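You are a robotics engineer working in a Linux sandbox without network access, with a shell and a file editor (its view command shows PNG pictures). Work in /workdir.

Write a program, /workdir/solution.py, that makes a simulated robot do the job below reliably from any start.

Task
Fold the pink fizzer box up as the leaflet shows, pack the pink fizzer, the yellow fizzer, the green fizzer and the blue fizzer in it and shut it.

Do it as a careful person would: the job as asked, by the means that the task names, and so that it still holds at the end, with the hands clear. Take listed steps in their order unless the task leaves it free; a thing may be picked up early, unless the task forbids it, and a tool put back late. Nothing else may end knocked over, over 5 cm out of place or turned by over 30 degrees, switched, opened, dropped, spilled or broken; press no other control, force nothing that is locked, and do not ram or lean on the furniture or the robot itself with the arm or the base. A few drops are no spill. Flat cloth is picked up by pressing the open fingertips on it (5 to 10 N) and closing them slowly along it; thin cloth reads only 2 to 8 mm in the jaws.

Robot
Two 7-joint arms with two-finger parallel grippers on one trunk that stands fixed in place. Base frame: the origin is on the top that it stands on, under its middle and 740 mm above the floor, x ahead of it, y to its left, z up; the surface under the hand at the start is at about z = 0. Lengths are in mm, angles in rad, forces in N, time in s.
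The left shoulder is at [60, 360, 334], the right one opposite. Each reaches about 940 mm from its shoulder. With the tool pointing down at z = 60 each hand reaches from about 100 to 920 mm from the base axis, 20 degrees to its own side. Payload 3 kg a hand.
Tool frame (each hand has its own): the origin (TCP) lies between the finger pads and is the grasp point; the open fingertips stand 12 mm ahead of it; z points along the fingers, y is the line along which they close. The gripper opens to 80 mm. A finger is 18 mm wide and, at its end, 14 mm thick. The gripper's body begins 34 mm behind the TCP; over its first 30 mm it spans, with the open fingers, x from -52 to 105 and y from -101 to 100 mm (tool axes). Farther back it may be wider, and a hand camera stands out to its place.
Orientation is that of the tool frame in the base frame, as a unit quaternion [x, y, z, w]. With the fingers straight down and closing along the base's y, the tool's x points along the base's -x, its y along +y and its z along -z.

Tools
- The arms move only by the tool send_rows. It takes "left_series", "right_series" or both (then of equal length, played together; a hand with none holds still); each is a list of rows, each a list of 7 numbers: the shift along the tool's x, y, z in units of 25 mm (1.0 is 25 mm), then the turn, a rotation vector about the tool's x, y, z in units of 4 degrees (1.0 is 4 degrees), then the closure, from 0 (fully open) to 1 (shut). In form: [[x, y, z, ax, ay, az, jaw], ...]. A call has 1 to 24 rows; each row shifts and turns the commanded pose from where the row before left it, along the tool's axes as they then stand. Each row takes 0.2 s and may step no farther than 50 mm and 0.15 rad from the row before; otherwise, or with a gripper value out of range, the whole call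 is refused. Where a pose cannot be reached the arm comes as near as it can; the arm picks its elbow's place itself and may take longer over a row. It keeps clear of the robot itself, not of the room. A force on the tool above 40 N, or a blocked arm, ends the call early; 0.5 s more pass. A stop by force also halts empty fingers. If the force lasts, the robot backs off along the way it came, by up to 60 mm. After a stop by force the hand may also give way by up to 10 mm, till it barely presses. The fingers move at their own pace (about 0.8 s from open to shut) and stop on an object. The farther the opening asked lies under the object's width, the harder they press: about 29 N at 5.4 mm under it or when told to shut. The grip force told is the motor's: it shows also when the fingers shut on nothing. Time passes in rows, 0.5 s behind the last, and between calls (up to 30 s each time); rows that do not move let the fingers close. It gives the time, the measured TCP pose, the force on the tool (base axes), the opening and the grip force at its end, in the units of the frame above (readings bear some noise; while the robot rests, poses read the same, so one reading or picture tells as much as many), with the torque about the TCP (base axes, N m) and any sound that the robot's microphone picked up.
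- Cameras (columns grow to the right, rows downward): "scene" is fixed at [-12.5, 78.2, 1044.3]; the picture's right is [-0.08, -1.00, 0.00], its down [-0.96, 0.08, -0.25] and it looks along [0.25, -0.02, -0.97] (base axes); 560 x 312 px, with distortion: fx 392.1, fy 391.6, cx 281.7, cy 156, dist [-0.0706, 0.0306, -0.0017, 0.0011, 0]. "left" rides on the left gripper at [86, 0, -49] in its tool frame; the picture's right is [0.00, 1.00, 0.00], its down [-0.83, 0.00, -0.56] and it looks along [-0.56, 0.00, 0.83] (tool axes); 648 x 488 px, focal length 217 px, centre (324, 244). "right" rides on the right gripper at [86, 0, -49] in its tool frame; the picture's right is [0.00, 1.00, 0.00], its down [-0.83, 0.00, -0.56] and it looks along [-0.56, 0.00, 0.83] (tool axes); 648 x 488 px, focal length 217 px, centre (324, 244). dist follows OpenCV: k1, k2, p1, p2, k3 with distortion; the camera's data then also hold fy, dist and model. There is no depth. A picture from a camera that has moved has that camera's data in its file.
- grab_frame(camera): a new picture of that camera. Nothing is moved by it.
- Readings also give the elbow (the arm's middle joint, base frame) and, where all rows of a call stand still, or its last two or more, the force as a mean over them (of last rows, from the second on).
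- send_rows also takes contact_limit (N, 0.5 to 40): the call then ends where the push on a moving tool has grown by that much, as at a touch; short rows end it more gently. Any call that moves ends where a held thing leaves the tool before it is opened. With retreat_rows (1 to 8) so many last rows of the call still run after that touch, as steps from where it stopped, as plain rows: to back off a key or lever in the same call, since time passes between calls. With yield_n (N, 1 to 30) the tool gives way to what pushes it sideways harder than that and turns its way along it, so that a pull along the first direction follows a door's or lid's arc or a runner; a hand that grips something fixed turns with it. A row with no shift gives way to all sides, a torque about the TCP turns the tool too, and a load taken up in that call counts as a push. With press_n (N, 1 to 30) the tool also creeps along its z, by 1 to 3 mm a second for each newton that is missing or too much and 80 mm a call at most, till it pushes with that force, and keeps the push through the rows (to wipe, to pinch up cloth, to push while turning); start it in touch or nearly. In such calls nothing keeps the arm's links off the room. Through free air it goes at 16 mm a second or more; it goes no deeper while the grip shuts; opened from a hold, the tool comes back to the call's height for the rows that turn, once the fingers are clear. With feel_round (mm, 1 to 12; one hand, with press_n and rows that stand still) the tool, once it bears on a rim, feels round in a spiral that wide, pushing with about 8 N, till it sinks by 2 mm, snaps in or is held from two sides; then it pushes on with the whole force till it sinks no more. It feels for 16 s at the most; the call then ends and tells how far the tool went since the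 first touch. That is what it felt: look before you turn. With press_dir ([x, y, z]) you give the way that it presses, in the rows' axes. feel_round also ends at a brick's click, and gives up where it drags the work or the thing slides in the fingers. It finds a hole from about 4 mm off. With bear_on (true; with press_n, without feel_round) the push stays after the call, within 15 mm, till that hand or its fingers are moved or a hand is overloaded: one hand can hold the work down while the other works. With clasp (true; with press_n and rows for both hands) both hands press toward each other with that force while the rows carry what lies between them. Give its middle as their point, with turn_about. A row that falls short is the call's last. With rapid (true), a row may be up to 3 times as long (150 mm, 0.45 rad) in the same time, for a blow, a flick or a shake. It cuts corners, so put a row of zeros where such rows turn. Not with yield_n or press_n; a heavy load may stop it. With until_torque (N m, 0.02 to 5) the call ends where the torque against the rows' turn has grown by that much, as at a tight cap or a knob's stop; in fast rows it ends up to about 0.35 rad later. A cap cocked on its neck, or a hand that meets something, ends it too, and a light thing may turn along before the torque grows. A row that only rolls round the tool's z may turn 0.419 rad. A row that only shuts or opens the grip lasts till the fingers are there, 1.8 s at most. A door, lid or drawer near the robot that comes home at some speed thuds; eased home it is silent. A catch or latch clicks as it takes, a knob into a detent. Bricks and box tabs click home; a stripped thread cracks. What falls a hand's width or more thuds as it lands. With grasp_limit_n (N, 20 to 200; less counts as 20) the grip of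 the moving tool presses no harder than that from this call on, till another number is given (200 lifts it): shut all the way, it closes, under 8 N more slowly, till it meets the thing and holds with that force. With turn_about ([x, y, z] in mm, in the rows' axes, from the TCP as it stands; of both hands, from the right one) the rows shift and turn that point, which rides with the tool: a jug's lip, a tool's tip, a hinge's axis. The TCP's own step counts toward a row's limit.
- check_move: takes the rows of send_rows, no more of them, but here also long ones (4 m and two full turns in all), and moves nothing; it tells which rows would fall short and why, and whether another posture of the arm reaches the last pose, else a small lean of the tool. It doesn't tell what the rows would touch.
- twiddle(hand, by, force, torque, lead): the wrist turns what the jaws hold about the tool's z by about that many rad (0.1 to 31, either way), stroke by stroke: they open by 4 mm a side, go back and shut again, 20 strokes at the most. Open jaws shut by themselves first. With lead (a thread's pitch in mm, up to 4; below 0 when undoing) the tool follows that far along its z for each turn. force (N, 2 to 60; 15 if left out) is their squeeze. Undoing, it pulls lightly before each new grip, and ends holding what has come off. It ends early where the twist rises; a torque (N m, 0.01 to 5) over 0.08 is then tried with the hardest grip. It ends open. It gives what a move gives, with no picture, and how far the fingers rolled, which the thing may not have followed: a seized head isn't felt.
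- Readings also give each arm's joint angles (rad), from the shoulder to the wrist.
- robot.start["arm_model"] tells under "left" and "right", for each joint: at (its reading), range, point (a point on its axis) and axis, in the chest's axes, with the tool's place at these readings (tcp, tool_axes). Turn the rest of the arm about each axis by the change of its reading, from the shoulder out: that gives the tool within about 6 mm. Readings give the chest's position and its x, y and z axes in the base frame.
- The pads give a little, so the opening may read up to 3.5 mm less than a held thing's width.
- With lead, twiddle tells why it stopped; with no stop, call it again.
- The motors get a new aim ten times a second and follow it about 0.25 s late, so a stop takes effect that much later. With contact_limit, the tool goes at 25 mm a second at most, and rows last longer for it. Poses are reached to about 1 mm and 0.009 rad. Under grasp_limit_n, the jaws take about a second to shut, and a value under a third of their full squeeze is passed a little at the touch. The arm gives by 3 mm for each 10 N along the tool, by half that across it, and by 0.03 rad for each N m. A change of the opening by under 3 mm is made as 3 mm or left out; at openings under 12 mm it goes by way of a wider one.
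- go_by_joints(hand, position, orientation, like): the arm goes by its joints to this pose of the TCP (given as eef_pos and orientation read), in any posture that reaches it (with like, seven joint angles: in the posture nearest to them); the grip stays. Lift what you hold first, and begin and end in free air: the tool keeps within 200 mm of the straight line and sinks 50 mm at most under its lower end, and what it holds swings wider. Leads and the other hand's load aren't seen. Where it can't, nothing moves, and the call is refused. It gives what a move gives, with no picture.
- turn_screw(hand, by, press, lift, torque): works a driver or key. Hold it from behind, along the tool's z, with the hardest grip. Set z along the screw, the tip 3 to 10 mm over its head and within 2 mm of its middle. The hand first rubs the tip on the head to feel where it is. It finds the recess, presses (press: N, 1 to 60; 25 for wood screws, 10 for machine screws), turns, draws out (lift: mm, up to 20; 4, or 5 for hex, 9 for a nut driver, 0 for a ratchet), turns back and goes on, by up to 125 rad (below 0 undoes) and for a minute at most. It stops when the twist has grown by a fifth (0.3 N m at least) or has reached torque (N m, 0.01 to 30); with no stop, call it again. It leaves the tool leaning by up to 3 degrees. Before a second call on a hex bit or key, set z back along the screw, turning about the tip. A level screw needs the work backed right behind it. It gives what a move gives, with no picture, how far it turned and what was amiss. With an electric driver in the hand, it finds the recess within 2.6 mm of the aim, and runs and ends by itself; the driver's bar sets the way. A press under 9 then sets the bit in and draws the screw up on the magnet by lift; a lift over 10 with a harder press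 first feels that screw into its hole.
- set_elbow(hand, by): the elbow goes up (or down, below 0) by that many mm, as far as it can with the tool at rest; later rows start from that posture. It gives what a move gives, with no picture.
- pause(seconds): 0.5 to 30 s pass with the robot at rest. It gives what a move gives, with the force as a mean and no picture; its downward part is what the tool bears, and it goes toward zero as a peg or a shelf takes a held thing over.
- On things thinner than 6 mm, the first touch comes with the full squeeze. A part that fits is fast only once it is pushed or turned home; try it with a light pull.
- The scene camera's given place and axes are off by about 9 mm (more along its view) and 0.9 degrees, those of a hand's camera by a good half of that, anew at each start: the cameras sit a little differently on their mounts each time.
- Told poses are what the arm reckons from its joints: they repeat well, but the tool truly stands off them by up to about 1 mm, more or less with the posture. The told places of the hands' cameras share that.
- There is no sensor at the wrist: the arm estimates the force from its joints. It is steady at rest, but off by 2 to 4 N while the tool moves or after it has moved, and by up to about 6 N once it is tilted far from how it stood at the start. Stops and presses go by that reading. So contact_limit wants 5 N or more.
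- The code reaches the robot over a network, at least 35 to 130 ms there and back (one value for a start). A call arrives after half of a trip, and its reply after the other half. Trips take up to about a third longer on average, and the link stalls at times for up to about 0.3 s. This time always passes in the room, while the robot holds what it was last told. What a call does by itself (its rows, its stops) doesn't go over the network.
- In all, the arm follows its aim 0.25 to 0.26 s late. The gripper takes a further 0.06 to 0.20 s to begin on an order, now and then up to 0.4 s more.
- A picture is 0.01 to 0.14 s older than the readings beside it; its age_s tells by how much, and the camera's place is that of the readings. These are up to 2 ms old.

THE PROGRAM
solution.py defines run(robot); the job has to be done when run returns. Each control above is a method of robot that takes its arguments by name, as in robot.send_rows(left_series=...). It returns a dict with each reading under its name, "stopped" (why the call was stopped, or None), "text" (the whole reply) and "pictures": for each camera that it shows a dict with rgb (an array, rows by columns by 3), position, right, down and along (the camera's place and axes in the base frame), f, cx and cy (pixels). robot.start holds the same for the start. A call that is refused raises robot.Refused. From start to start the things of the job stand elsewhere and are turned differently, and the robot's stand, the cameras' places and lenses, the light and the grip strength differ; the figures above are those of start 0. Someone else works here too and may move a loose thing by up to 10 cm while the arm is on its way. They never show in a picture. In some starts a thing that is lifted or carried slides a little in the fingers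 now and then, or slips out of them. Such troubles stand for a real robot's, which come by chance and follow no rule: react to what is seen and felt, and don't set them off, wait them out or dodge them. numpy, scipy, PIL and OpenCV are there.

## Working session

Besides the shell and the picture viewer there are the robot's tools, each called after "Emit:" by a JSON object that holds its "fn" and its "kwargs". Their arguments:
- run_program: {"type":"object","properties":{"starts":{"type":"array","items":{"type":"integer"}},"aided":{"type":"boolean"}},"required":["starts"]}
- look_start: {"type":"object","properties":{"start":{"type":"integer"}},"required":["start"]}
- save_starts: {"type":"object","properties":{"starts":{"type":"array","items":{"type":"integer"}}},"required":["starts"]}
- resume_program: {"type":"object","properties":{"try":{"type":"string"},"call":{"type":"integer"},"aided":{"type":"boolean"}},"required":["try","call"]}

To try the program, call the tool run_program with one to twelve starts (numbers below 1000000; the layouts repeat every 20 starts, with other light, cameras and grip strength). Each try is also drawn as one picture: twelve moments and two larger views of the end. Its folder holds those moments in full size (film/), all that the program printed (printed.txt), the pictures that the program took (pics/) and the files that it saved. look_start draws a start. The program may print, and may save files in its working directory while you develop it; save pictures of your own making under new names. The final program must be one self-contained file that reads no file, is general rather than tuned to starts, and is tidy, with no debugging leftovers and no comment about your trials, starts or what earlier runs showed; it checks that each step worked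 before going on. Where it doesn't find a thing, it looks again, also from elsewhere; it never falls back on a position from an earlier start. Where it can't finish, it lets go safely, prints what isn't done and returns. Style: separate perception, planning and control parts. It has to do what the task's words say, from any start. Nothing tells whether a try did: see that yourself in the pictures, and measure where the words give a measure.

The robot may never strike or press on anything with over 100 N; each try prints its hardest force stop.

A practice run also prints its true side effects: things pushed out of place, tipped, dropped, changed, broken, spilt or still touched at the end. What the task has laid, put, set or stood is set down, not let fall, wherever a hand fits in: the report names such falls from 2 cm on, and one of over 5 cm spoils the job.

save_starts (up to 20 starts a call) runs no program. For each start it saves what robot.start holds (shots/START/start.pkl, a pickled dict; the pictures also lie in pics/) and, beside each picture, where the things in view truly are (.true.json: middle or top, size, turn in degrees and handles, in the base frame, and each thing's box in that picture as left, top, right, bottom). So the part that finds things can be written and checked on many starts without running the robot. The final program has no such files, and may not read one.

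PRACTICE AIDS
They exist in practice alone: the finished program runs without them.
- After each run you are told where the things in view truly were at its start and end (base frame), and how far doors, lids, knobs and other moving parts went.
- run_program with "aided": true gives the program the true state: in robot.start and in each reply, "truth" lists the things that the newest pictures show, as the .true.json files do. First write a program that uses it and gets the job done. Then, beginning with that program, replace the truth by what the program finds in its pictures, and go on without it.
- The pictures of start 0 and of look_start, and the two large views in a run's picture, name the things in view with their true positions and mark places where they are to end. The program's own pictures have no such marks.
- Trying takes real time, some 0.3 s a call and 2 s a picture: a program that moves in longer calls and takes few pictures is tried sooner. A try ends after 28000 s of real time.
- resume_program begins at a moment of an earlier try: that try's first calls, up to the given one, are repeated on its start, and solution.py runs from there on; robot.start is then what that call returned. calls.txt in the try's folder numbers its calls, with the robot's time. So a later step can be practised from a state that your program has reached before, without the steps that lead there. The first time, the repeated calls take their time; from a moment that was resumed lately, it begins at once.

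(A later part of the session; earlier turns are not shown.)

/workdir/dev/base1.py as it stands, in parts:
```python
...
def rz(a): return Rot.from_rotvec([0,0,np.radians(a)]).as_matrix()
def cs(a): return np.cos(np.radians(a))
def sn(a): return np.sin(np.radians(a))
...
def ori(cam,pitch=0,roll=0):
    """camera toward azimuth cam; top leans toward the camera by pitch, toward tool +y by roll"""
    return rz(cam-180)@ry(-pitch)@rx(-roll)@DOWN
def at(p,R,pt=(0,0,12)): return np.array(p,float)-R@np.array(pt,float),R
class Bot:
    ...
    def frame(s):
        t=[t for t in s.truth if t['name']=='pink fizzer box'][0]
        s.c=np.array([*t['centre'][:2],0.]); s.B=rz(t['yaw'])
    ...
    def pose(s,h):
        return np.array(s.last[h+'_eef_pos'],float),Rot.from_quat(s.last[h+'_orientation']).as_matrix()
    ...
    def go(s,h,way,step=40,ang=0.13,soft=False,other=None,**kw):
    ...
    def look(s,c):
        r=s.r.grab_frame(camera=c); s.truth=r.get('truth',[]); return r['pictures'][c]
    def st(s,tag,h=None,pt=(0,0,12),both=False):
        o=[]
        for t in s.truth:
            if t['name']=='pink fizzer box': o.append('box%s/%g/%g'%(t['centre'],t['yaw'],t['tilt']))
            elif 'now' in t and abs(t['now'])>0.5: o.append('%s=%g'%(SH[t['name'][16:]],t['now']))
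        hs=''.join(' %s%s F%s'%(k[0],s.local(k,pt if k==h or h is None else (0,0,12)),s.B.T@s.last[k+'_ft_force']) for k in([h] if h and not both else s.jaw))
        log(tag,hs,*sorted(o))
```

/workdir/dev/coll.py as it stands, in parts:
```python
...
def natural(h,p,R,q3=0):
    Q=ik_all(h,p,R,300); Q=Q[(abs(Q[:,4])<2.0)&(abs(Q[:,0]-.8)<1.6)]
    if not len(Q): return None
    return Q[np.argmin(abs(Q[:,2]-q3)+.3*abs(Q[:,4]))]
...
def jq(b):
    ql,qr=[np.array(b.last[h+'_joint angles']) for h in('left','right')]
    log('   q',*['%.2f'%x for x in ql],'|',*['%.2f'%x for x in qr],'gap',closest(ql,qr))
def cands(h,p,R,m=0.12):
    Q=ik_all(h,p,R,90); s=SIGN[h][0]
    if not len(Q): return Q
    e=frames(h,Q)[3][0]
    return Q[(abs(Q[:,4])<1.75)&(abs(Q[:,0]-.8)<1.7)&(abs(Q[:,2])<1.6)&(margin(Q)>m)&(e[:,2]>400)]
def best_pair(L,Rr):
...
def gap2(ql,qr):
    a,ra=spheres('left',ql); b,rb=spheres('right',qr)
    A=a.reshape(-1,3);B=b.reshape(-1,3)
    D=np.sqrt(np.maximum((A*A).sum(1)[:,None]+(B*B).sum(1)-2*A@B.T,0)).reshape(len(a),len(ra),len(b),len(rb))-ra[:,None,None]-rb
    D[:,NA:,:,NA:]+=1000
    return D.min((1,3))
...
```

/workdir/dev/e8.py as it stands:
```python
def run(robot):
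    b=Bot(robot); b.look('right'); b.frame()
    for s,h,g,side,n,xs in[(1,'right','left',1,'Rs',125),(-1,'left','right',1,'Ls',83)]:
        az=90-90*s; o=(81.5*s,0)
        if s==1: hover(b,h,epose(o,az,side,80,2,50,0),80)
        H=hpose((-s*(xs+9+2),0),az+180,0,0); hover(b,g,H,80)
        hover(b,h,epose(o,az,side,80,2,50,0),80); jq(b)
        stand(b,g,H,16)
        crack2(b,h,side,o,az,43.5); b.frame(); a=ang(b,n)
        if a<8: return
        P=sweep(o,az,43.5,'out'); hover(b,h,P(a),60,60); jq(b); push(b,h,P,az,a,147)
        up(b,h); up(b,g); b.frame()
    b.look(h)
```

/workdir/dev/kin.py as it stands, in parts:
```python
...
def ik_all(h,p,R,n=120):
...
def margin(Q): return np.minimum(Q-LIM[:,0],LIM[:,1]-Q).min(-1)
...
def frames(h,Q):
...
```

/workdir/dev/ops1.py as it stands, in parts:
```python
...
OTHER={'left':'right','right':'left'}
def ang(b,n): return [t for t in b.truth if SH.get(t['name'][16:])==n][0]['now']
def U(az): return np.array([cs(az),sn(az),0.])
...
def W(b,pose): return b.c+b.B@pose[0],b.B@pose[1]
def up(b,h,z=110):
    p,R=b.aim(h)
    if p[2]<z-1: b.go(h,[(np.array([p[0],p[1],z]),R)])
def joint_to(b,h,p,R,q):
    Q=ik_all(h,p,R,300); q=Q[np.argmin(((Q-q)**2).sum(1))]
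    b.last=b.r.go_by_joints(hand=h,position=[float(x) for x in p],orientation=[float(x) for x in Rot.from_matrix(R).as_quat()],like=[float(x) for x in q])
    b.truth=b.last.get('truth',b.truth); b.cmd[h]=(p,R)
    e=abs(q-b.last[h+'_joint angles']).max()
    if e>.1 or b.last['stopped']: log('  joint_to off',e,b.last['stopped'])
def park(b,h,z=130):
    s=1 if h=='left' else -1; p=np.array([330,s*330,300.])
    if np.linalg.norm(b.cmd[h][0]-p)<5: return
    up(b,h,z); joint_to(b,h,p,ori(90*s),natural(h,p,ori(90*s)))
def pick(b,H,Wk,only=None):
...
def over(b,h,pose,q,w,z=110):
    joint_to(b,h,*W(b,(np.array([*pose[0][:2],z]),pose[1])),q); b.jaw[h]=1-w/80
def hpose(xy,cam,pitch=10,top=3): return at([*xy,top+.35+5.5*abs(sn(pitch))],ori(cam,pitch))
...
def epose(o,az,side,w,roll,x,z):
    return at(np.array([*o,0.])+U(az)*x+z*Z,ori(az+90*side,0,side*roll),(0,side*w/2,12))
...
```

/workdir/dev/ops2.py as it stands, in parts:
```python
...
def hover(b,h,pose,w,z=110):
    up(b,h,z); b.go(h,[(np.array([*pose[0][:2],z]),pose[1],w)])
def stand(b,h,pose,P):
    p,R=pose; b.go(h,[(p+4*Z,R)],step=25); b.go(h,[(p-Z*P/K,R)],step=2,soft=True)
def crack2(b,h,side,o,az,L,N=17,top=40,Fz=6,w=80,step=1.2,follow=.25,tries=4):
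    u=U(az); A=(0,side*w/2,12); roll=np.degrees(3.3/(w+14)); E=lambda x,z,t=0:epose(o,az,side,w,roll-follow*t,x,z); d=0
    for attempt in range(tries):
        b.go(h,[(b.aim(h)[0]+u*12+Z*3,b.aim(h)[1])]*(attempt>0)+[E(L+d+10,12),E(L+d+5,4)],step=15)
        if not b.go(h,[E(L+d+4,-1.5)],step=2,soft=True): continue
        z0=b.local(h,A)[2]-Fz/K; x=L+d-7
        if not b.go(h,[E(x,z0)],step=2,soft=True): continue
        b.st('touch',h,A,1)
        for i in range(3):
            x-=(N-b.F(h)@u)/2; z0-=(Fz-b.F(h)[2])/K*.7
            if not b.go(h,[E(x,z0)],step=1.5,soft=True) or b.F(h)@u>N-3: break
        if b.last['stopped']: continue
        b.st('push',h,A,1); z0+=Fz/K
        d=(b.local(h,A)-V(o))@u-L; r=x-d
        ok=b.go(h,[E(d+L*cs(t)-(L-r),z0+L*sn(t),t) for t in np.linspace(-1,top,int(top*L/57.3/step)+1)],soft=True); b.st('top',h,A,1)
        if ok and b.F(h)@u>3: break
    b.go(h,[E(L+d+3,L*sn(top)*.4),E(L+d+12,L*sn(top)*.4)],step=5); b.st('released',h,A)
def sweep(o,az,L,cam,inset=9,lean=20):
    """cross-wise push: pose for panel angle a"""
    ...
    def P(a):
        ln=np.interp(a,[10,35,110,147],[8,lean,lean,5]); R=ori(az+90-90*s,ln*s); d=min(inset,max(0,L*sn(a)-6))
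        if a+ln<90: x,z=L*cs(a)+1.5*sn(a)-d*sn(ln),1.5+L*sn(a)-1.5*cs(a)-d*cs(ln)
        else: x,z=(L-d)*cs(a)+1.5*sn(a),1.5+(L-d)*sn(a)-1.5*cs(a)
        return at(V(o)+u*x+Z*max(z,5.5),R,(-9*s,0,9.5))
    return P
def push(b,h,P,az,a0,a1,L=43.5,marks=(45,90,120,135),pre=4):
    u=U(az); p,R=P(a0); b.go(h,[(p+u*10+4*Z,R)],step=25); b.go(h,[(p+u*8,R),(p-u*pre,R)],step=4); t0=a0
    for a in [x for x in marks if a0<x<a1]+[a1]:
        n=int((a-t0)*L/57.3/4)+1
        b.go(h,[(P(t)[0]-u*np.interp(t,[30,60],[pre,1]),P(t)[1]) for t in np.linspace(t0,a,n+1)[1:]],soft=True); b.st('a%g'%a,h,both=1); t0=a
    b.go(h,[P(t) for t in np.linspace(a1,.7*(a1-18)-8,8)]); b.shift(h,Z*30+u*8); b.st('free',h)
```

Emit:
{"fn": "resume_program", "kwargs": {"try": "034_start13", "call": 3, "aided": true}}

```text
start 13: the program ran to its end; ended at 38 s after 17 calls; force stops 1, the hardest at 40 N; side effects: none; picture: runs/041_start13/film.png
truly, at the start (base frame, mm): pink fizzer box middle [327.0, -59.0, 2.0], turned 171.0 degrees; pink fizzer middle [332.0, 333.0, 13.0], turned 94.0 degrees; pink fizzer box inside top [327.0, -61.0, 3.0], turned 171.0 degrees; yellow fizzer middle [327.0, 409.0, 13.0], turned 94.0 degrees; green fizzer middle [256.0, 328.0, 13.0], turned 94.0 degrees; blue fizzer middle [251.0, 404.0, 13.0], turned 94.0 degrees; fizzer box leaflet middle [599.0, 249.0, 133.0], turned -88.0 degrees; pink fizzer box left front ear middle [443.0, 22.0, 2.0], turned to -0.0 degrees (shut 90.0, open 0.0); pink fizzer box left side middle [429.0, -75.0, 2.0], turned to 0.0 degrees (shut 90.0, open 0.0); pink fizzer box inner wall middle [349.0, 84.0, 2.0], turned to 0.0 degrees (shut 90.0, open 0.0); pink fizzer box wall top middle [345.0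, 60.0, 2.0], turned to -0.0 degrees (shut 90.0, open 0.0); pink fizzer box front wall middle [341.0, 35.0, 2.0], turned to -0.0 degrees (shut 90.0, open 0.0); fizzer tray middle [292.0, 368.0, 6.0], turned 94.0 degrees; pink fizzer box left back ear middle [414.0, -169.0, 2.0], turned to 0.0 degrees (shut 90.0, open 0.0); pink fizzer box right front ear middle [240.0, 53.0, 2.0], turned to -0.0 degrees (shut 90.0, open 0.0); pink fizzer box back wall middle [312.0, -154.0, 2.0], turned to -0.0 degrees (shut 90.0, open 0.0)
truly, at the end (base frame, mm): pink fizzer box middle [330.0, -61.0, 2.0], turned 171.0 degrees; pink fizzer middle [332.0, 333.0, 13.0], turned 94.0 degrees; pink fizzer box inside top [330.0, -62.0, 3.0], turned 171.0 degrees; yellow fizzer middle [327.0, 409.0, 13.0], turned 94.0 degrees; green fizzer middle [256.0, 328.0, 13.0], turned 94.0 degrees; blue fizzer middle [251.0, 404.0, 13.0], turned 94.0 degrees; pink fizzer box right side middle [228.0, -45.0, 2.0], turned to 1.2 degrees (shut 90.0, open 0.0); pink fizzer box left side middle [432.0, -77.0, 2.0], turned to 0.7 degrees (shut 90.0, open 0.0); pink fizzer box right front ear middle [243.0, 52.0, 2.0], turned to 0.0 degrees (shut 90.0, open 0.0); pink fizzer box right back ear middle [214.0, -139.0, 2.0], turned to 0.0 degrees (shut 90.0, open 0.0); pink fizzer box left back ear middle [417.0, -170.0, 2.0], turned to 0.0 degrees (shut 90.0, open 0.0); pink fizzer box left front ear middle [446.0, 20.0, 2.0], turned to 0.0 degrees (shut 90.0, open 0.0); pink fizzer box front wall middle [344.0, 34.0, 2.0], turned to 0.1 degrees (shut 90.0, open 0.0); pink fizzer box back wall middle [315.0, -155.0, 2.0], turned to -0.0 degrees (shut 90.0, open 0.0); pink fizzer box wall top middle [348.0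, 58.0, 2.0], turned to -0.0 degrees (shut 90.0, open 0.0); pink fizzer box inner wall middle [352.0, 83.0, 2.0], turned to -0.0 degrees (shut 90.0, open 0.0)
truly, parts that move: pink fizzer box left front ear turns from 90 (shut) to 0 (open) degrees: -0 at the start, -0 to -0 on the way, 0 at the end; pink fizzer box left side turns from 90 (shut) to 0 (open) degrees: 0 at the start, 0 to 4.9 on the way, 0.7 at the end; pink fizzer box inner wall turns from 90 (shut) to 0 (open) degrees: 0 at the start, 0 to 0 on the way, -0 at the end; pink fizzer box wall top turns from 90 (shut) to 0 (open) degrees: -0 at the start, -0 to -0 on the way, -0 at the end; pink fizzer box front wall turns from 90 (shut) to 0 (open) degrees: -0 at the start, -0 to 0.1 on the way, 0.1 at the end; pink fizzer box left back ear turns from 90 (shut) to 0 (open) degrees: 0 at the start, 0 to 0 on the way, 0 at the end; pink fizzer box right front ear turns from 90 (shut) to 0 (open) degrees: -0 at the start, -0 to -0 on the way, 0 at the end; pink fizzer box back wall turns from 90 (shut) to 0 (open) degrees: -0 at the start, -0 to 1 on the way, -0 at the end
```

```bash
cd /workdir; dev/lg
```

```text
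   q 0.59 0.48 0.24 2.05 -0.19 0.63 -2.34 | 0.71 -0.04 0.36 2.85 -0.04 0.32 -0.31 gap 15 L4[  0.  85. -60.] R5[-88.   0. -36.]
touch  l[-136.1    0.4    0.1] F[ 4.  -1.5 13.7] r[121.5  -1.2   0.6] F[8.3 0.4 6. ] box[330.0, -60.0, 2.0]/171/0
   ! stopped in row 3 (left hand): the force on the tool passed its limit a
touch  l[-136.6    0.4    0.3] F[-2.4  1.2 -1.1] r[120.7  -1.1   0.7] F[10.4 -1.1  6.6] box[331.0, -61.0, 2.0]/171/0
push  l[-138.5    0.2    0.6] F[-6.2  0.9 -1. ] r[118.8  -0.5   0.8] F[14.7 -0.8  7.5] box[333.0, -61.0, 2.0]/171/0
top  l[-142.7   -0.8    1.1] F[-16.8   1.5  -4.1] r[112.3   0.3  25.7] F[19.4 -3.8  0.7] Ls=4.9 Rs=9.4 box[337.0, -62.0, 9.0]/172/5 bw=1
released  r[131.8   0.1   9.1] F[ 0.9  1.1 -0.5] Ls=0.7 Rs=1.2 box[330.0, -61.0, 2.0]/171/0
```

```bash
cd /workdir; sed -i 's/N=17,top=40,Fz=6/N=27,top=42,Fz=5/' dev/ops2.py; sed -i 's/az+180,0,0); hover/az+180,-8 if s==1 else 2,0); hover/; s/stand(b,g,H,16)/stand(b,g,H,5)/' dev/e8.py; dev/mk e8
```

```text
(no output)
```

Emit:
{"fn": "resume_program", "kwargs": {"try": "034_start13", "call": 3, "aided": true}}

```text
start 13: the program ran to its end; ended at 41 s after 20 calls; force stops 1, the hardest at 40 N; side effects: none; picture: runs/042_start13/film.png
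truly, at the start (base frame, mm): pink fizzer box middle [327.0, -59.0, 2.0], turned 171.0 degrees; pink fizzer middle [332.0, 333.0, 13.0], turned 94.0 degrees; pink fizzer box inside top [327.0, -61.0, 3.0], turned 171.0 degrees; yellow fizzer middle [327.0, 409.0, 13.0], turned 94.0 degrees; green fizzer middle [256.0, 328.0, 13.0], turned 94.0 degrees; blue fizzer middle [251.0, 404.0, 13.0], turned 94.0 degrees; fizzer box leaflet middle [599.0, 249.0, 133.0], turned -88.0 degrees; pink fizzer box left front ear middle [443.0, 22.0, 2.0], turned to -0.0 degrees (shut 90.0, open 0.0); pink fizzer box left side middle [429.0, -75.0, 2.0], turned to 0.0 degrees (shut 90.0, open 0.0); pink fizzer box inner wall middle [349.0, 84.0, 2.0], turned to 0.0 degrees (shut 90.0, open 0.0); pink fizzer box wall top middle [345.0, 60.0, 2.0], turned to -0.0 degrees (shut 90.0, open 0.0); pink fizzer box front wall middle [341.0, 35.0, 2.0], turned to -0.0 degrees (shut 90.0, open 0.0); fizzer tray middle [292.0, 368.0, 6.0], turned 94.0 degrees; pink fizzer box left back ear middle [414.0, -169.0, 2.0], turned to 0.0 degrees (shut 90.0, open 0.0); pink fizzer box right front ear middle [240.0, 53.0, 2.0], turned to -0.0 degrees (shut 90.0, open 0.0); pink fizzer box back wall middle [312.0, -154.0, 2.0], turned to -0.0 degrees (shut 90.0, open 0.0)
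truly, at the end (base frame, mm): pink fizzer box middle [330.0, -60.0, 2.0], turned 171.0 degrees; pink fizzer middle [332.0, 333.0, 13.0], turned 94.0 degrees; pink fizzer box inside top [330.0, -61.0, 3.0], turned 171.0 degrees; yellow fizzer middle [327.0, 409.0, 13.0], turned 94.0 degrees; green fizzer middle [256.0, 328.0, 13.0], turned 94.0 degrees; blue fizzer middle [251.0, 404.0, 13.0], turned 94.0 degrees; pink fizzer box left side middle [432.0, -76.0, 2.0], turned to -0.0 degrees (shut 90.0, open 0.0); pink fizzer box right side middle [229.0, -44.0, 6.0], turned to 11.3 degrees (shut 90.0, open 0.0); pink fizzer box left back ear middle [418.0, -170.0, 2.0], turned to 0.1 degrees (shut 90.0, open 0.0); pink fizzer box left front ear middle [447.0, 21.0, 2.0], turned to 0.0 degrees (shut 90.0, open 0.0); pink fizzer box right front ear middle [244.0, 53.0, 6.0], turned to 0.0 degrees (shut 90.0, open 0.0); pink fizzer box right back ear middle [215.0, -138.0, 6.0], turned to 0.0 degrees (shut 90.0, open 0.0); pink fizzer box front wall middle [345.0, 35.0, 2.0], turned to 0.1 degrees (shut 90.0, open 0.0); pink fizzer box back wall middle [316.0, -154.0, 2.0], turned to 0.0 degrees (shut 90.0, open 0.0); pink fizzer box wall top middle [349.0, 59.0, 2.0], turned to -0.0 degrees (shut 90.0, open 0.0); pink fizzer box left lid wing middle [394.0, -261.0, 2.0], turned to 0.1 degrees (shut 90.0, open 0.0)
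truly, parts that move: pink fizzer box left front ear turns from 90 (shut) to 0 (open) degrees: -0 at the start, -0 to -0 on the way, 0 at the end; pink fizzer box left side turns from 90 (shut) to 0 (open) degrees: 0 at the start, 0 to 0.1 on the way, -0 at the end; pink fizzer box inner wall turns from 90 (shut) to 0 (open) degrees: 0 at the start, 0 to 0 on the way, -0 at the end; pink fizzer box wall top turns from 90 (shut) to 0 (open) degrees: -0 at the start, -0 to -0 on the way, -0 at the end; pink fizzer box front wall turns from 90 (shut) to 0 (open) degrees: -0 at the start, -0 to 0.1 on the way, 0.1 at the end; pink fizzer box left back ear turns from 90 (shut) to 0 (open) degrees: 0 at the start, 0 to 0.1 on the way, 0.1 at the end; pink fizzer box right front ear turns from 90 (shut) to 0 (open) degrees: -0 at the start, -0 to -0 on the way, 0 at the end; pink fizzer box back wall turns from 90 (shut) to 0 (open) degrees: -0 at the start, -0 to -0 on the way, 0 at the end
```

```bash
cd /workdir; dev/lg
```

```text
   q 0.38 0.49 0.45 2.10 -0.57 0.55 -2.04 | 0.71 -0.04 0.36 2.85 -0.04 0.32 -0.30 gap 3 L4[ 0. 80.  0.] R7[   0.  -62. -122.]
touch  l[-136.     0.3    1.1] F[1.1 0.3 7.2] r[121.4  -1.3   0.6] F[8.8 0.3 6. ] box[330.0, -60.0, 2.0]/171/0
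push  l[-145.2   -2.3    1.3] F[-20.8  -0.2   2. ] r[111.5  -0.6   1.1] F[23.5 -0.2  5.9] box[340.0, -60.0, 2.0]/172/0
top  l[-146.    -2.7    1.4] F[-23.4   0.6   1.1] r[103.5  -0.3  25.5] F[20.9 -0.5  8.1] Rs=35.3 box[341.0, -60.0, 2.0]/172/0
released  r[127.5  -0.7   5.1] F[ 1.7 -1.  -1.5] Rs=11.3 box[332.0, -60.0, 2.0]/171/0
   q 0.01 0.95 0.83 1.97 -1.28 0.73 -1.64 | 1.68 0.20 -0.55 2.83 -0.73 0.12 2.03 gap 100 L4[ 0. 80.  0.] R7[-38.   0. -72.]
   ! stopped in row 2 (right hand): the force on the tool passed its limit 
ABORT  l[-132.1   -0.8    1.3] F[ 0.2  0.3 -0.6] r[147.1  -0.5   2. ] F[1.6 0.5 1.1] Rs=11.3 box[330.0, -60.0, 2.0]/171/0
   q 0.00 0.95 0.83 1.97 -1.28 0.73 -1.64 | 1.76 0.39 -0.56 2.80 -0.60 -0.04 2.00 gap 119 L4[ 0. 80.  0.] R5[-88.   0.  64.]
```

```bash
cd /workdir; python3 - <<'E'
s=open('dev/ops2.py').read()
s=s.replace("b.go(h,[(p+u*10+4*Z,R)],step=25)","b.go(h,[(p+u*10+14*Z,R)],step=20)").replace("b.go(h,[(p+4*Z,R)],step=25); b.go(h,[(p-Z*P/K,R)],step=2,soft=True)","b.go(h,[(p+12*Z,R)],step=20); b.go(h,[(p-Z*P/K,R)],step=3,soft=True)").replace("top=42","top=48").replace("max(z,5.5)","max(z,6.5)")
s+='''def jhover(b,h,pose,w,z=110):
    up(b,h,z); p,R=W(b,(np.array([*pose[0][:2],z]),pose[1])); joint_to(b,h,p,R,natural(h,p,R)); b.jaw[h]=1-w/80
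'''
open('dev/ops2.py','w').write(s)
E
cat runs/042_start13/calls.txt | tail -8
cat > dev/e8.py <<'E'
def run(robot):
    b=Bot(robot); b.look('right'); b.frame()
    for s,h,g,side,n,xs in[(1,'right','left',1,'Rs',125),(-1,'left','right',1,'Ls',83)]:
        az=90-90*s; o=(81.5*s,0)
        if s==-1:
            H=hpose((-s*(xs+9+2),0),az+180,2,0); hover(b,g,H,80)
            hover(b,h,epose(o,az,side,80,2,50,0),80); jq(b)
            stand(b,g,H,5)
            crack2(b,h,side,o,az,43.5); b.frame()
        a=ang(b,n)
        if a<8: return
        P=sweep(o,az,43.5,'out'); hover(b,h,P(a),60,60); jq(b); push(b,h,P,az,a,147); jq(b)
        up(b,h); up(b,g); b.frame()
    b.look(h)
E
dev/mk e8
```

```text
16 32.4 s send_rows
17 33.5 s send_rows
18 35.7 s send_rows
19 36.5 s send_rows
20 39.7 s send_rows
21 40.9 s send_rows
22 41.0 s grab_frame
23 41.0 s grab_frame
```

Emit:
{"fn": "resume_program", "kwargs": {"try": "042_start13", "call": 19, "aided": true}}

```text
start 13: the program ran to its end; ended at 56 s after 15 calls; force stops 0; side effects: fizzer box left side is still touched; picture: runs/043_start13/film.png
truly, at the start (base frame, mm): pink fizzer box middle [327.0, -59.0, 2.0], turned 171.0 degrees; pink fizzer middle [332.0, 333.0, 13.0], turned 94.0 degrees; pink fizzer box inside top [327.0, -61.0, 3.0], turned 171.0 degrees; yellow fizzer middle [327.0, 409.0, 13.0], turned 94.0 degrees; green fizzer middle [256.0, 328.0, 13.0], turned 94.0 degrees; blue fizzer middle [251.0, 404.0, 13.0], turned 94.0 degrees; fizzer box leaflet middle [599.0, 249.0, 133.0], turned -88.0 degrees; pink fizzer box left front ear middle [443.0, 22.0, 2.0], turned to -0.0 degrees (shut 90.0, open 0.0); pink fizzer box left side middle [429.0, -75.0,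 2.0], turned to 0.0 degrees (shut 90.0, open 0.0); pink fizzer box inner wall middle [349.0, 84.0, 2.0], turned to 0.0 degrees (shut 90.0, open 0.0); pink fizzer box wall top middle [345.0, 60.0, 2.0], turned to -0.0 degrees (shut 90.0, open 0.0); pink fizzer box front wall middle [341.0, 35.0, 2.0], turned to -0.0 degrees (shut 90.0, open 0.0); fizzer tray middle [292.0, 368.0, 6.0], turned 94.0 degrees; pink fizzer box left back ear middle [414.0, -169.0, 2.0], turned to 0.0 degrees (shut 90.0, open 0.0); pink fizzer box right front ear middle [240.0, 53.0, 2.0], turned to -0.0 degrees (shut 90.0, open 0.0); pink fizzer box back wall middle [312.0, -154.0, 2.0], turned to -0.0 degrees (shut 90.0, open 0.0)
truly, at the end (base frame, mm): pink fizzer box middle [332.0, -59.0, 2.0], turned 171.0 degrees; pink fizzer middle [332.0, 333.0, 13.0], turned 94.0 degrees; pink fizzer box inside top [332.0, -61.0, 3.0], turned 171.0 degrees; yellow fizzer middle [327.0, 409.0, 13.0], turned 94.0 degrees; green fizzer middle [256.0, 328.0, 13.0], turned 94.0 degrees; blue fizzer middle [251.0, 404.0, 13.0], turned 94.0 degrees; pink fizzer box left side middle [434.0, -75.0, 2.0], turned to -0.0 degrees (shut 90.0, open 0.0); pink fizzer box right side middle [246.0, -46.0, 23.0], turned to 75.6 degrees (shut 90.0, open 0.0); pink fizzer box left back ear middle [419.0, -169.0, 2.0], turned to 0.0 degrees (shut 90.0, open 0.0); pink fizzer box left front ear middle [449.0, 21.0, 2.0], turned to 0.0 degrees (shut 90.0, open 0.0); pink fizzer box right front ear middle [261.0, 51.0, 22.0], turned to -0.6 degrees (shut 90.0, open 0.0); pink fizzer box right back ear middle [231.0, -140.0, 22.0], turned to -0.7 degrees (shut 90.0, open 0.0); pink fizzer box back wall middle [317.0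, -154.0, 2.0], turned to -0.0 degrees (shut 90.0, open 0.0); pink fizzer box front wall middle [347.0, 35.0, 2.0], turned to 0.0 degrees (shut 90.0, open 0.0); pink fizzer box wall top middle [350.0, 60.0, 2.0], turned to -0.0 degrees (shut 90.0, open 0.0); pink fizzer box left lid wing middle [395.0, -260.0, 2.0], turned to 0.3 degrees (shut 90.0, open 0.0)
truly, parts that move: pink fizzer box left front ear turns from 90 (shut) to 0 (open) degrees: -0 at the start, -0 to -0 on the way, 0 at the end; pink fizzer box left side turns from 90 (shut) to 0 (open) degrees: 0 at the start, 0 to 2.2 on the way, -0 at the end; pink fizzer box inner wall turns from 90 (shut) to 0 (open) degrees: 0 at the start, 0 to 0 on the way, -0 at the end; pink fizzer box wall top turns from 90 (shut) to 0 (open) degrees: -0 at the start, -0 to -0 on the way, -0 at the end; pink fizzer box front wall turns from 90 (shut) to 0 (open) degrees: -0 at the start, -0 to 0.1 on the way, 0 at the end; pink fizzer box left back ear turns from 90 (shut) to 0 (open) degrees: 0 at the start, 0 to 0 on the way, 0 at the end; pink fizzer box right front ear turns from 90 (shut) to 0 (open) degrees: -0 at the start, -7.6 to -0 on the way, -0.6 at the end; pink fizzer box back wall turns from 90 (shut) to 0 (open) degrees: -0 at the start, -0.1 to 0.5 on the way, -0 at the end
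```

```bash
cd /workdir; dev/lg
```

```text
   q 0.01 0.95 0.83 1.97 -1.28 0.73 -1.64 | 1.43 0.15 -0.33 2.83 -0.66 0.15 1.92 gap 90 L4[ 0. 80.  0.] R7[-38.   0. -72.]
a45  l[-136.5   -1.3    1.4] F[-13.4   1.    5. ] r[118.9  -1.1  18.2] F[13.4  1.6  4.2] Rs=37.7 box[336.0, -60.0, 2.0]/171/0
a90  l[-134.8   -0.9    1.4] F[-9.3 -0.2  6.2] r[91.  -0.8 30. ] F[ 8.  -0.  -0.1] Ls=2.2 Rs=83 box[334.0, -59.0, 7.0]/171/3
a120  l[-134.8   -0.9    1.4] F[-8.7 -0.6  6.1] r[74.1 -0.6 27.1] F[ 9.1 -0.7  0.5] Ls=2.2 Rs=128.7 box[334.0, -59.0, 7.0]/171/3
a135  l[-134.4   -0.9    1.4] F[-8.8 -0.2  5.9] r[67.4 -0.5 22.8] F[ 8.2 -1.2  2.7] RBe=-1.5 RFe=-1.4 Rs=136.5 box[334.0, -59.0, 2.0]/171/0
a147  l[-134.8   -1.     1.4] F[-9.1 -0.4  5.5] r[64.7 -1.  21.7] F[16.6  0.4 10.9] RBe=-7.8 RFe=-7.6 Rs=141.5 box[334.0, -59.0, 2.0]/171/0
free  r[102.3  -0.   59.2] F[ 0.   0.6 -1.1] RBe=-0.7 RFe=-0.6 Rs=75.8 box[332.0, -59.0, 2.0]/171/0
   q 0.01 0.95 0.83 1.96 -1.28 0.73 -1.64 | 2.44 0.35 -1.18 2.87 -0.25 0.09 1.69 gap 77 L4[ 0. 80.  0.] R7[-38.   0. -72.]
   ! right hand out of reach, approached as far as the arm can: row 1 (row 
ABORT  l[-132.8   -0.7    1.3] F[-5.3 -0.4  6.3] r[102.9  -0.3  93.8] F[ 0.2  0.7 -3.1] RBe=-0.7 RFe=-0.6 Rs=75.6 box[332.0, -59.0, 2.0]/171/0
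   q 0.01 0.95 0.83 1.97 -1.28 0.73 -1.64 | 2.86 0.23 -1.67 2.88 -0.48 0.24 1.82 gap 66 L4[ 0. 80.  0.] R7[-38.   0. -52.]
```

```bash
cd /workdir; cat runs/043_start13/calls.txt | tail -6
cat >> dev/ops2.py <<'E'
def ear(b,h,sx,sy,cam,lean=10,top=132,side=76,r=38,z=20):
    """closed fingertips sweep an ear inward"""
    R=ori(cam,lean); pts=np.array([R@[x,y,-8] for x in(-9,9) for y in(-17,17)]); way=[]
    for a in np.arange(-15,top+1,7.):
        o=np.array([sx*(81.5+38*cs(side+np.interp(a,[0,20,60,135],[0,6,4,-5]))),sy*70.7,0]); e=np.array([-sx*sn(a),sy*cs(a),0]); n=np.array([sx*cs(a),sy*sn(a),0])
        way.append((o+e*r+n*(1.5-(pts@n).min())+Z*(z+12),R,0))
    b.go(h,[(way[0][0]+Z*45,R,0)],step=25); b.go(h,way[:1],step=15); b.go(h,way[1:],soft=True); b.st('ear',h)
    b.go(h,way[-1:-10:-2]+[(way[-9][0]+Z*45,R)],step=15); b.st('  free',h)
E
cat > dev/e8.py <<'E'
def run(robot):
    b=Bot(robot); b.look('right'); b.frame()
    up(b,'left',130); park(b,'left'); joint_to(b,'right',np.array([380,-200,250.]),ori(-90),natural('right',np.array([380,-200,250.]),ori(-90)))
    s,h,g,side,n=-1,'right','left',1,'Ls'; az=180; o=(-81.5,0); b.look('right'); b.frame()
    H=hpose((108,0),0,2,0); jhover(b,g,H,80); jq(b)
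    side=-1; jhover(b,h,epose(o,az,side,80,2,50,0),80); jq(b)
    stand(b,g,H,5)
    b.go(h,[epose(o,az,side,80,2,52,15)],step=20); b.go(h,[epose(o,az,side,80,2,x,1) for x in(52,28)]+[epose(o,az,side,80,2,36,8)],step=3,soft=True); b.st('shoved',h,both=1); b.frame()
    crack2(b,h,side,o,az,43.5); b.frame()
    a=ang(b,n)
    if a<8: return
    P=sweep(o,az,43.5,'out'); hover(b,h,P(a),60,60); jq(b); push(b,h,P,az,a,130,marks=(45,90,110)); jq(b)
    up(b,h); up(b,g); b.frame()
    park(b,'left'); b.look('right'); b.frame()
    H=hpose((0,105),90,0); jhover(b,'right',H,80); stand(b,'right',H,16)
    jhover(b,'left',hpose((0,-110),-90,10),0); jq(b)
    for sx in(1,-1): ear(b,'left',sx,-1,-90)
    up(b,'right',80); H=hpose((0,-135),-90,0); hover(b,'left',H,80,80); stand(b,'left',H,16); b.frame()
    for sx in(1,-1): ear(b,'right',sx,1,90,lean=0)
    b.look('right'); jq(b)
E
dev/mk e8
```

```text
29 52.0 s send_rows
30 54.1 s send_rows
31 54.9 s send_rows
32 55.9 s send_rows
33 56.0 s grab_frame
34 56.0 s grab_frame
```

Emit:
{"fn": "resume_program", "kwargs": {"try": "043_start13", "call": 31, "aided": true}}

```text
start 13: the program crashed; ended at 69 s after 7 calls; force stops 0; side effects: none; picture: runs/044_start13/film.png
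truly, at the start (base frame, mm): pink fizzer box middle [327.0, -59.0, 2.0], turned 171.0 degrees; pink fizzer middle [332.0, 333.0, 13.0], turned 94.0 degrees; pink fizzer box inside top [327.0, -61.0, 3.0], turned 171.0 degrees; yellow fizzer middle [327.0, 409.0, 13.0], turned 94.0 degrees; green fizzer middle [256.0, 328.0, 13.0], turned 94.0 degrees; blue fizzer middle [251.0, 404.0, 13.0], turned 94.0 degrees; fizzer box leaflet middle [599.0, 249.0, 133.0], turned -88.0 degrees; pink fizzer box left front ear middle [443.0, 22.0, 2.0], turned to -0.0 degrees (shut 90.0, open 0.0); pink fizzer box left side middle [429.0, -75.0, 2.0], turned to 0.0 degrees (shut 90.0, open 0.0); pink fizzer box inner wall middle [349.0, 84.0, 2.0], turned to 0.0 degrees (shut 90.0, open 0.0); pink fizzer box wall top middle [345.0, 60.0, 2.0], turned to -0.0 degrees (shut 90.0, open 0.0); pink fizzer box front wall middle [341.0, 35.0, 2.0], turned to -0.0 degrees (shut 90.0, open 0.0); fizzer tray middle [292.0, 368.0, 6.0], turned 94.0 degrees; pink fizzer box left back ear middle [414.0, -169.0, 2.0], turned to 0.0 degrees (shut 90.0, open 0.0); pink fizzer box right front ear middle [240.0, 53.0, 2.0], turned to -0.0 degrees (shut 90.0, open 0.0); pink fizzer box back wall middle [312.0, -154.0, 2.0], turned to -0.0 degrees (shut 90.0, open 0.0)
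truly, at the end (base frame, mm): pink fizzer box middle [329.0, -59.0, 2.0], turned 171.0 degrees; pink fizzer middle [332.0, 333.0, 13.0], turned 94.0 degrees; pink fizzer box inside top [328.0, -60.0, 3.0], turned 171.0 degrees; yellow fizzer middle [327.0, 409.0, 13.0], turned 94.0 degrees; green fizzer middle [256.0, 328.0, 13.0], turned 94.0 degrees; blue fizzer middle [251.0, 404.0, 13.0], turned 94.0 degrees; pink fizzer box right side middle [243.0, -46.0, 23.0], turned to 75.6 degrees (shut 90.0, open 0.0); pink fizzer box right back ear middle [228.0, -140.0, 22.0], turned to -0.7 degrees (shut 90.0, open 0.0); pink fizzer box right front ear middle [257.0, 51.0, 22.0], turned to -0.6 degrees (shut 90.0, open 0.0); pink fizzer box front wall middle [343.0, 36.0, 2.0], turned to 0.0 degrees (shut 90.0, open 0.0); pink fizzer box back wall middle [314.0, -153.0, 2.0], turned to -0.0 degrees (shut 90.0, open 0.0); pink fizzer box wall top middle [347.0, 60.0, 2.0], turned to -0.0 degrees (shut 90.0, open 0.0); pink fizzer box inner wall middle [351.0, 85.0, 2.0], turned to -0.0 degrees (shut 90.0, open 0.0); pink fizzer box right lid wing middle [208.0, -232.0, 2.0], turned to 0.0 degrees (shut 90.0, open 0.0); pink fizzer box left side middle [431.0, -74.0, 2.0], turned to -0.0 degrees (shut 90.0, open 0.0); pink fizzer box lid middle [300.0, -243.0, 2.0], turned to 0.0 degrees (shut 90.0, open 0.0)
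truly, parts that move: pink fizzer box left front ear turns from 90 (shut) to 0 (open) degrees: -0 at the start, -0 to -0 on the way, 0 at the end; pink fizzer box left side turns from 90 (shut) to 0 (open) degrees: 0 at the start, 0 to 2.2 on the way, -0 at the end; pink fizzer box inner wall turns from 90 (shut) to 0 (open) degrees: 0 at the start, 0 to 0 on the way, -0 at the end; pink fizzer box wall top turns from 90 (shut) to 0 (open) degrees: -0 at the start, -0 to -0 on the way, -0 at the end; pink fizzer box front wall turns from 90 (shut) to 0 (open) degrees: -0 at the start, -0 to 0.1 on the way, 0 at the end; pink fizzer box left back ear turns from 90 (shut) to 0 (open) degrees: 0 at the start, 0 to 0.1 on the way, 0.1 at the end; pink fizzer box right front ear turns from 90 (shut) to 0 (open) degrees: -0 at the start, -7.6 to -0 on the way, -0.6 at the end; pink fizzer box back wall turns from 90 (shut) to 0 (open) degrees: -0 at the start, -0.1 to 0.5 on the way, -0 at the end
Traceback (most recent call last):
  File "solution.py", line 308, in run
    side=-1; jhover(b,h,epose(o,az,side,80,2,50,0),80); jq(b)
             ~~~~~~^^^^^^^^^^^^^^^^^^^^^^^^^^^^^^^^^^^
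  File "solution.py", line 294, in jhover
    up(b,h,z); p,R=W(b,(np.array([*pose[0][:2],z]),pose[1])); joint_to(b,h,p,R,natural(h,p,R)); b.jaw[h]=1-w/80
                                                              ~~~~~~~~^^^^^^^^^^^^^^^^^^^^^^^^
  File "solution.py", line 180, in joint_to
    b.last=b.r.go_by_joints(hand=h,position=[float(x) for x in p],orientation=[float(x) for x in Rot.from_matrix(R).as_quat()],like=[float(x) for x in q])
           ~~~~~~~~~~~~~~~~^^^^^^^^^^^^^^^^^^^^^^^^^^^^^^^^^^^^^^^^^^^^^^^^^^^^^^^^^^^^^^^^^^^^^^^^^^^^^^^^^^^^^^^^^^^^^^^^^^^^^^^^^^^^^^^^^^^^^^^^^^^^^^^
Refused: it found no way there; nothing moved
```

```bash
cd /workdir; dev/lg
```

```text
   q 1.21 0.12 -0.02 2.63 -0.08 0.38 1.10 | 0.48 -0.47 -0.02 2.77 -0.01 0.84 -1.10 gap 75 L5[-88.   0. -36.] R4[ 0. 80.  0.]
```

```bash
cd /workdir; cat dev/pre.py; cat > dev/t.py <<'E'
exec(open('dev/pre.py').read())
exec(open('dev/ops2.py').read())
def nat(h,p,R):
    Q=ik_all(h,p,R,100); Q=Q[(abs(Q[:,4])<2.0)&(abs(Q[:,0]-.8)<1.6)]
    if not len(Q): return None
    return Q[np.argmin(abs(Q[:,2])+.5*abs(Q[:,4]))]
def side_score(c,fd,s,xs):
    B=rz(fd+90); Wp=lambda P:(np.array([*c,0])+B@P[0],B@P[1]); az=90-90*s; o=(81.5*s,0); best=-99
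    for h in OTHER:
        g=OTHER[h]; qg=nat(g,*Wp(hpose((-s*(xs+11),0),az+180,-8 if xs>100 else 2,0)))
        if qg is None: continue
        def sc(poses):
            qs=[nat(h,*Wp(p)) for p in poses]
            if any(q is None for q in qs): return -99
            qs=np.array(qs); G=(gap2(qs,qg) if h=='left' else gap2(qg,qs)).min()
            return min(G,(min(margin(qs).min(),margin(qg))-.2)*300)
        a=max(sc([epose(o,az,sd,80,2,43,0),epose(o,az,sd,80,-8,30,30)]) for sd in(1,-1))
        bb=max(sc([sweep(o,az,43.5,cm)(t) for t in(12,60,130)]) for cm in('out','in'))
        best=max(best,min(a,bb))
    return best
for fd in(30,50,70,90,110,130,150):
    print('fd',fd,' cols y=100..-200; near|far (second)')
    for x in(420,360,300,240):
        print(x,*['%4.0f'%side_score((x,y),fd,1,83) for y in range(100,-201,-60)],'|',*['%4.0f'%side_score((x,y),fd,-1,83) for y in range(100,-201,-60)])
E
time python3 dev/t.py
```

```text
exec(open('dev/base1.py').read().replace("open('log.txt','w')","None"));exec(open('dev/kin.py').read());exec(open('dev/coll.py').read())
def ev(c,fd,L,Rr):
    B=rz(fd+90);c=np.array([*c,0.])
    ql=natural('left',c+B@L[0],B@L[1]);qr=natural('right',c+B@Rr[0],B@Rr[1])
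    if ql is None or qr is None: return '    --%s%s       '%('L' if ql is None else '-','R' if qr is None else '-')
    return '%4.0f %.2f %.2f |'%(gap(ql,qr)[0,0],margin(ql),margin(qr))
fd 30  cols y=100..-200; near|far (second)Traceback (most recent call last):
  File "/workdir/dev/t.py", line 24, in <module>
    print(x,*['%4.0f'%side_score((x,y),fd,1,83) for y in range(100,-201,-60)],'|',*['%4.0f'%side_score((x,y),fd,-1,83) for y in range(100,-201,-60)])
                      ~~~~~~~~~~^^^^^^^^^^^^^^^
  File "/workdir/dev/t.py", line 9, in side_score
    for h in OTHER:
             ^^^^^
NameError: name 'OTHER' is not defined

real	0m0.307s
user	0m0.458s
sys	0m0.036s
```

```bash
cd /workdir; sed -i "2i exec(open('dev/ops1.py').read())" dev/t.py; time python3 dev/t.py
```

```text
fd 30  cols y=100..-200; near|far (second)
420  -32  -23   -5   -1  -14  -34 |   12   24   19   10    4    3
360  -50  -45  -37   -7   -7  -27 |  -30    1   15    5    3   -4
300  -61  -55  -77  -30  -18  -35 |  -58  -33    7    3  -19  -52
240  -77  -88  -90  -43  -60  -60 |  -29  -60  -17  -42  -60  -60
fd 50  cols y=100..-200; near|far (second)
420  -37  -37  -34  -40  -42  -51 |    3   13    6   -5  -10  -43
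360  -41  -39  -33  -34  -45  -45 |  -36   -1    5    3  -24  -43
300  -47  -47  -43  -21  -40  -52 |  -59  -31    5    3  -17  -38
240  -57  -54  -45   -7  -34  -54 |  -59  -53   -7   -6  -53  -58
fd 70  cols y=100..-200; near|far (second)
420  -37  -45  -48  -51  -57  -57 |  -10  -14  -17  -22  -43  -43
360  -45  -46  -50  -65  -67  -65 |  -29  -10  -14  -43  -43  -54
300  -49  -42  -46  -57  -65  -67 |  -58  -17  -10  -37  -43  -54
240  -54  -52  -34  -46  -57  -67 |  -59  -35    1  -24  -43  -56
fd 90  cols y=100..-200; near|far (second)
420  -54  -67  -73  -63  -50  -45 |  -43  -43  -43  -43  -43  -43
360  -58  -67  -72  -65  -52  -48 |  -37  -37  -43  -37  -37  -55
300  -61  -65  -65  -62  -57  -50 |  -38  -22  -22  -24  -59  -32
240  -53  -62  -62  -57  -57  -57 |  -43  -17  -43  -41  -57  -64
fd 110  cols y=100..-200; near|far (second)
420  -59  -51  -45  -41  -35  -37 |  -43  -20  -17  -10  -14  -38
360  -65  -57  -50  -45  -38  -37 |  -43  -17  -10  -17  -51  -54
300  -57  -52  -46  -48  -50  -46 |  -43  -31   -5  -45  -58  -64
240  -52  -40  -32  -52  -57  -53 |  -31  -17  -19  -60  -79  -68
fd 130  cols y=100..-200; near|far (second)
420  -43  -34  -33  -37  -36  -35 |  -10    1   11   13  -15  -34
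360  -34  -27  -38  -40  -41  -40 |    1    5   11  -25  -56  -59
300  -27  -30  -44  -46  -50  -50 |   -3    3  -17  -57  -59  -76
240  -15  -29  -55  -55  -62  -65 |  -30    3  -38  -60  -85  -83
fd 150  cols y=100..-200; near|far (second)
420   -7    3  -18  -31  -35  -40 |    8   15   24   21   -3  -19
360   -1  -27  -40  -49  -54  -57 |    4   11   13  -21  -47  -53
300  -17  -55  -55  -59  -68  -67 |   -3    5  -20  -56  -58  -56
240  -43  -90  -88  -73  -75  -81 |  -53  -20  -46  -59  -89  -83
real	0m5.597s
user	0m5.771s
sys	0m0.020s
```

```bash
cd /workdir; cat > dev/t.py <<'E'
exec(open('dev/pre.py').read())
exec(open('dev/ops1.py').read())
exec(open('dev/ops2.py').read())
import sys
def C(h,p,R):
    Q=ik_all(h,p,R,70)
    if not len(Q): return Q
    return Q[(abs(Q[:,4])<1.75)&(abs(Q[:,0]-.8)<1.7)&(abs(Q[:,2])<1.3)&(margin(Q)>.24)&(frames(h,Q)[3][0][:,2]>450)]
def side_score(c,fd,s,stops):
    B=rz(fd+90); Wp=lambda P:(np.array([*c,0])+B@P[0],B@P[1]); az=90-90*s; o=(81.5*s,0); best=(-99,'-')
    for h in OTHER:
        g=OTHER[h]; qg=np.vstack([C(g,*Wp(p)) for p in stops(s,az)]); qs=np.vstack([C(h,*Wp(epose(o,az,sd,80,2,30,30))) for sd in(1,-1)])
        if len(qg) and len(qs): best=max(best,((gap2(qs,qg) if h=='left' else gap2(qg,qs)).max(),h[0]))
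    return '%4.0f%s'%best
cross=lambda s,az:[hpose((-s*94,0),az+180,2,0)]
inl=lambda s,az:[hpose((-s*137,0),az+90*k,0,0) for k in(1,-1)]
for fd in(30,60,90,120,150):
    print('fd',fd,' cols y=60..-180; cross near|far, inline near|far (second)')
    for x in(400,330,260):
        print(x,*[' '.join(side_score((x,y),fd,s,k) for y in range(60,-181,-80))+' |' for k in(cross,inl) for s in(1,-1)])
E
time python3 dev/t.py
```

```text
fd 30  cols y=60..-180; cross near|far, inline near|far (second)
400   29l   29l   29l   29l |   29r   29r   29r   29r |   65l   65l   65l   65l |   65r   65r   65r   65r |
330   29l   29l   29l   29l |   29r   29r   29r   29r |   65l   65l   65l   65l |   65r   65r   65r   65r |
260    1r   29l   29l   29l |   21l   29r    7l   -4l |   41r   65l   65l   65l |   46l   65r   40l   28l |
fd 60  cols y=60..-180; cross near|far, inline near|far (second)
400   29l   29l   29l   29l |   29r   29r   29r   29r |   65l   65l   65l   61l |   65r   65r   65r   65r |
330   29l   29l   29l   29l |   29r   29r   29r   29r |   65l   65l   65l   65l |   65r   65r   65r   65r |
260    1r   29l   29l   29l |   12l   29r   29r  -99- |   30r   65l   65l   65l |   40l   65r   65r  -99- |
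fd 90  cols y=60..-180; cross near|far, inline near|far (second)
400    6l    6l    6l    1l |   18l   18r   18l    8l |   27r   34r   27l   34l |   45r   45l   45l   40r |
330   29l   29l   25r    6l |   29r   29r   29l    8r |   54l   54l   44r   35l |   65l   65l   65l   44r |
260   29r   29r   29l   25l |   29r   29r   29r   27r |   65r   65l   61l   54l |   65l   65r   65r   55r |
fd 120  cols y=60..-180; cross near|far, inline near|far (second)
400   29r   29r   29r    1l |   29l   29l   29l   29l |   65r   65r   65r   34l |   65l   65l   65l   54r |
330   29r   29r    1l    1l |   29l   29l   29l   29r |   65r   65r   30l   41l |   65l   65l   49r   55r |
260   29r   29r    1l    1l |   29l   29l   22r   29r |   65r   65r   34l   50l |   65l   65l   49r   59r |
fd 150  cols y=60..-180; cross near|far, inline near|far (second)
400   29r   29r   29r   29r |   29l   29l   29l   29l |   65r   65r   65r   65r |   65l   65l   65l   65l |
330   29r   29r    1l   -4l |   29l   29l   29l  -99- |   65r   65r   43l   48l |   65l   65l   51r    8r |
260   29r   29r   -0l   -9l |   29l   29l   20r  -28r |   65r   65r   46l   45l |   65l   46r   44r    1r |
real	0m5.211s
user	0m10.092s
sys	0m0.151s
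```

```bash
cd /workdir; sed -i 's/def cands(h,p,R,m=0.12)/def cands(h,p,R,m=0.25)/; s/(abs(Q\[:,2\])<1.6)/(abs(Q[:,2])<1.3)/' dev/coll.py; sed -i 's/follow=.25/follow=0/' dev/ops2.py; python3 - <<'E'
s=open('dev/e8.py').read()
a=s.index("    up(b,'left',130)"); e=s.index("    b.go(h,[epose(o,az,side,80,2,52,15)]")
s=s[:a]+'''    s,n=-1,'Ls'; az=180; o=(-81.5,0)
    H=[at((83+4,0,.6),ori(90*k,0,-k*.5),(0,-k*54,12)) for k in(1,-1)]; A=[[epose(o,az,k,80,2,50,70),epose(o,az,k,80,2,43,0),epose(o,az,k,80,2,30,30)] for k in(1,-1)]
    h,ih,i,q=pick(b,H,A); g=OTHER[h]; side=1-2*i; p,R=H[ih]; park(b,'right')
    over(b,g,(p-25*U(az),R),q[g],80,80); over(b,h,A[i][0],q[h],80,80); jq(b)
    b.go(g,[(p-25*U(az)+14*Z,R)],step=20); b.go(g,[(p-8*U(az)+3*Z,R),(p-8*U(az)-1.5*Z,R)],step=3); b.st('stop',g); b.frame()
'''+s[e:]
s=s.replace("for x in(52,28)]+[epose(o,az,side,80,2,36,8)]","for x in(52,22)]+[epose(o,az,side,80,2,50,8)]").replace("b.st('shoved',h,both=1); b.frame()","b.st('shoved',h,both=1); b.frame(); jq(b)")
open('dev/e8.py','w').write(s)
s=open('dev/ops2.py').read()
s=s.replace("for i in range(3):\n            x-=","for i in range(5):\n            x-=")
open('dev/ops2.py','w').write(s)
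E
dev/mk e8; tail -8 runs/044_start13/calls.txt
```

```text
30 54.1 s send_rows
31 54.9 s send_rows
32 55.0 s grab_frame
33 56.3 s send_rows
34 59.8 s go_by_joints
35 64.4 s go_by_joints
36 64.4 s grab_frame
37 68.7 s go_by_joints
```

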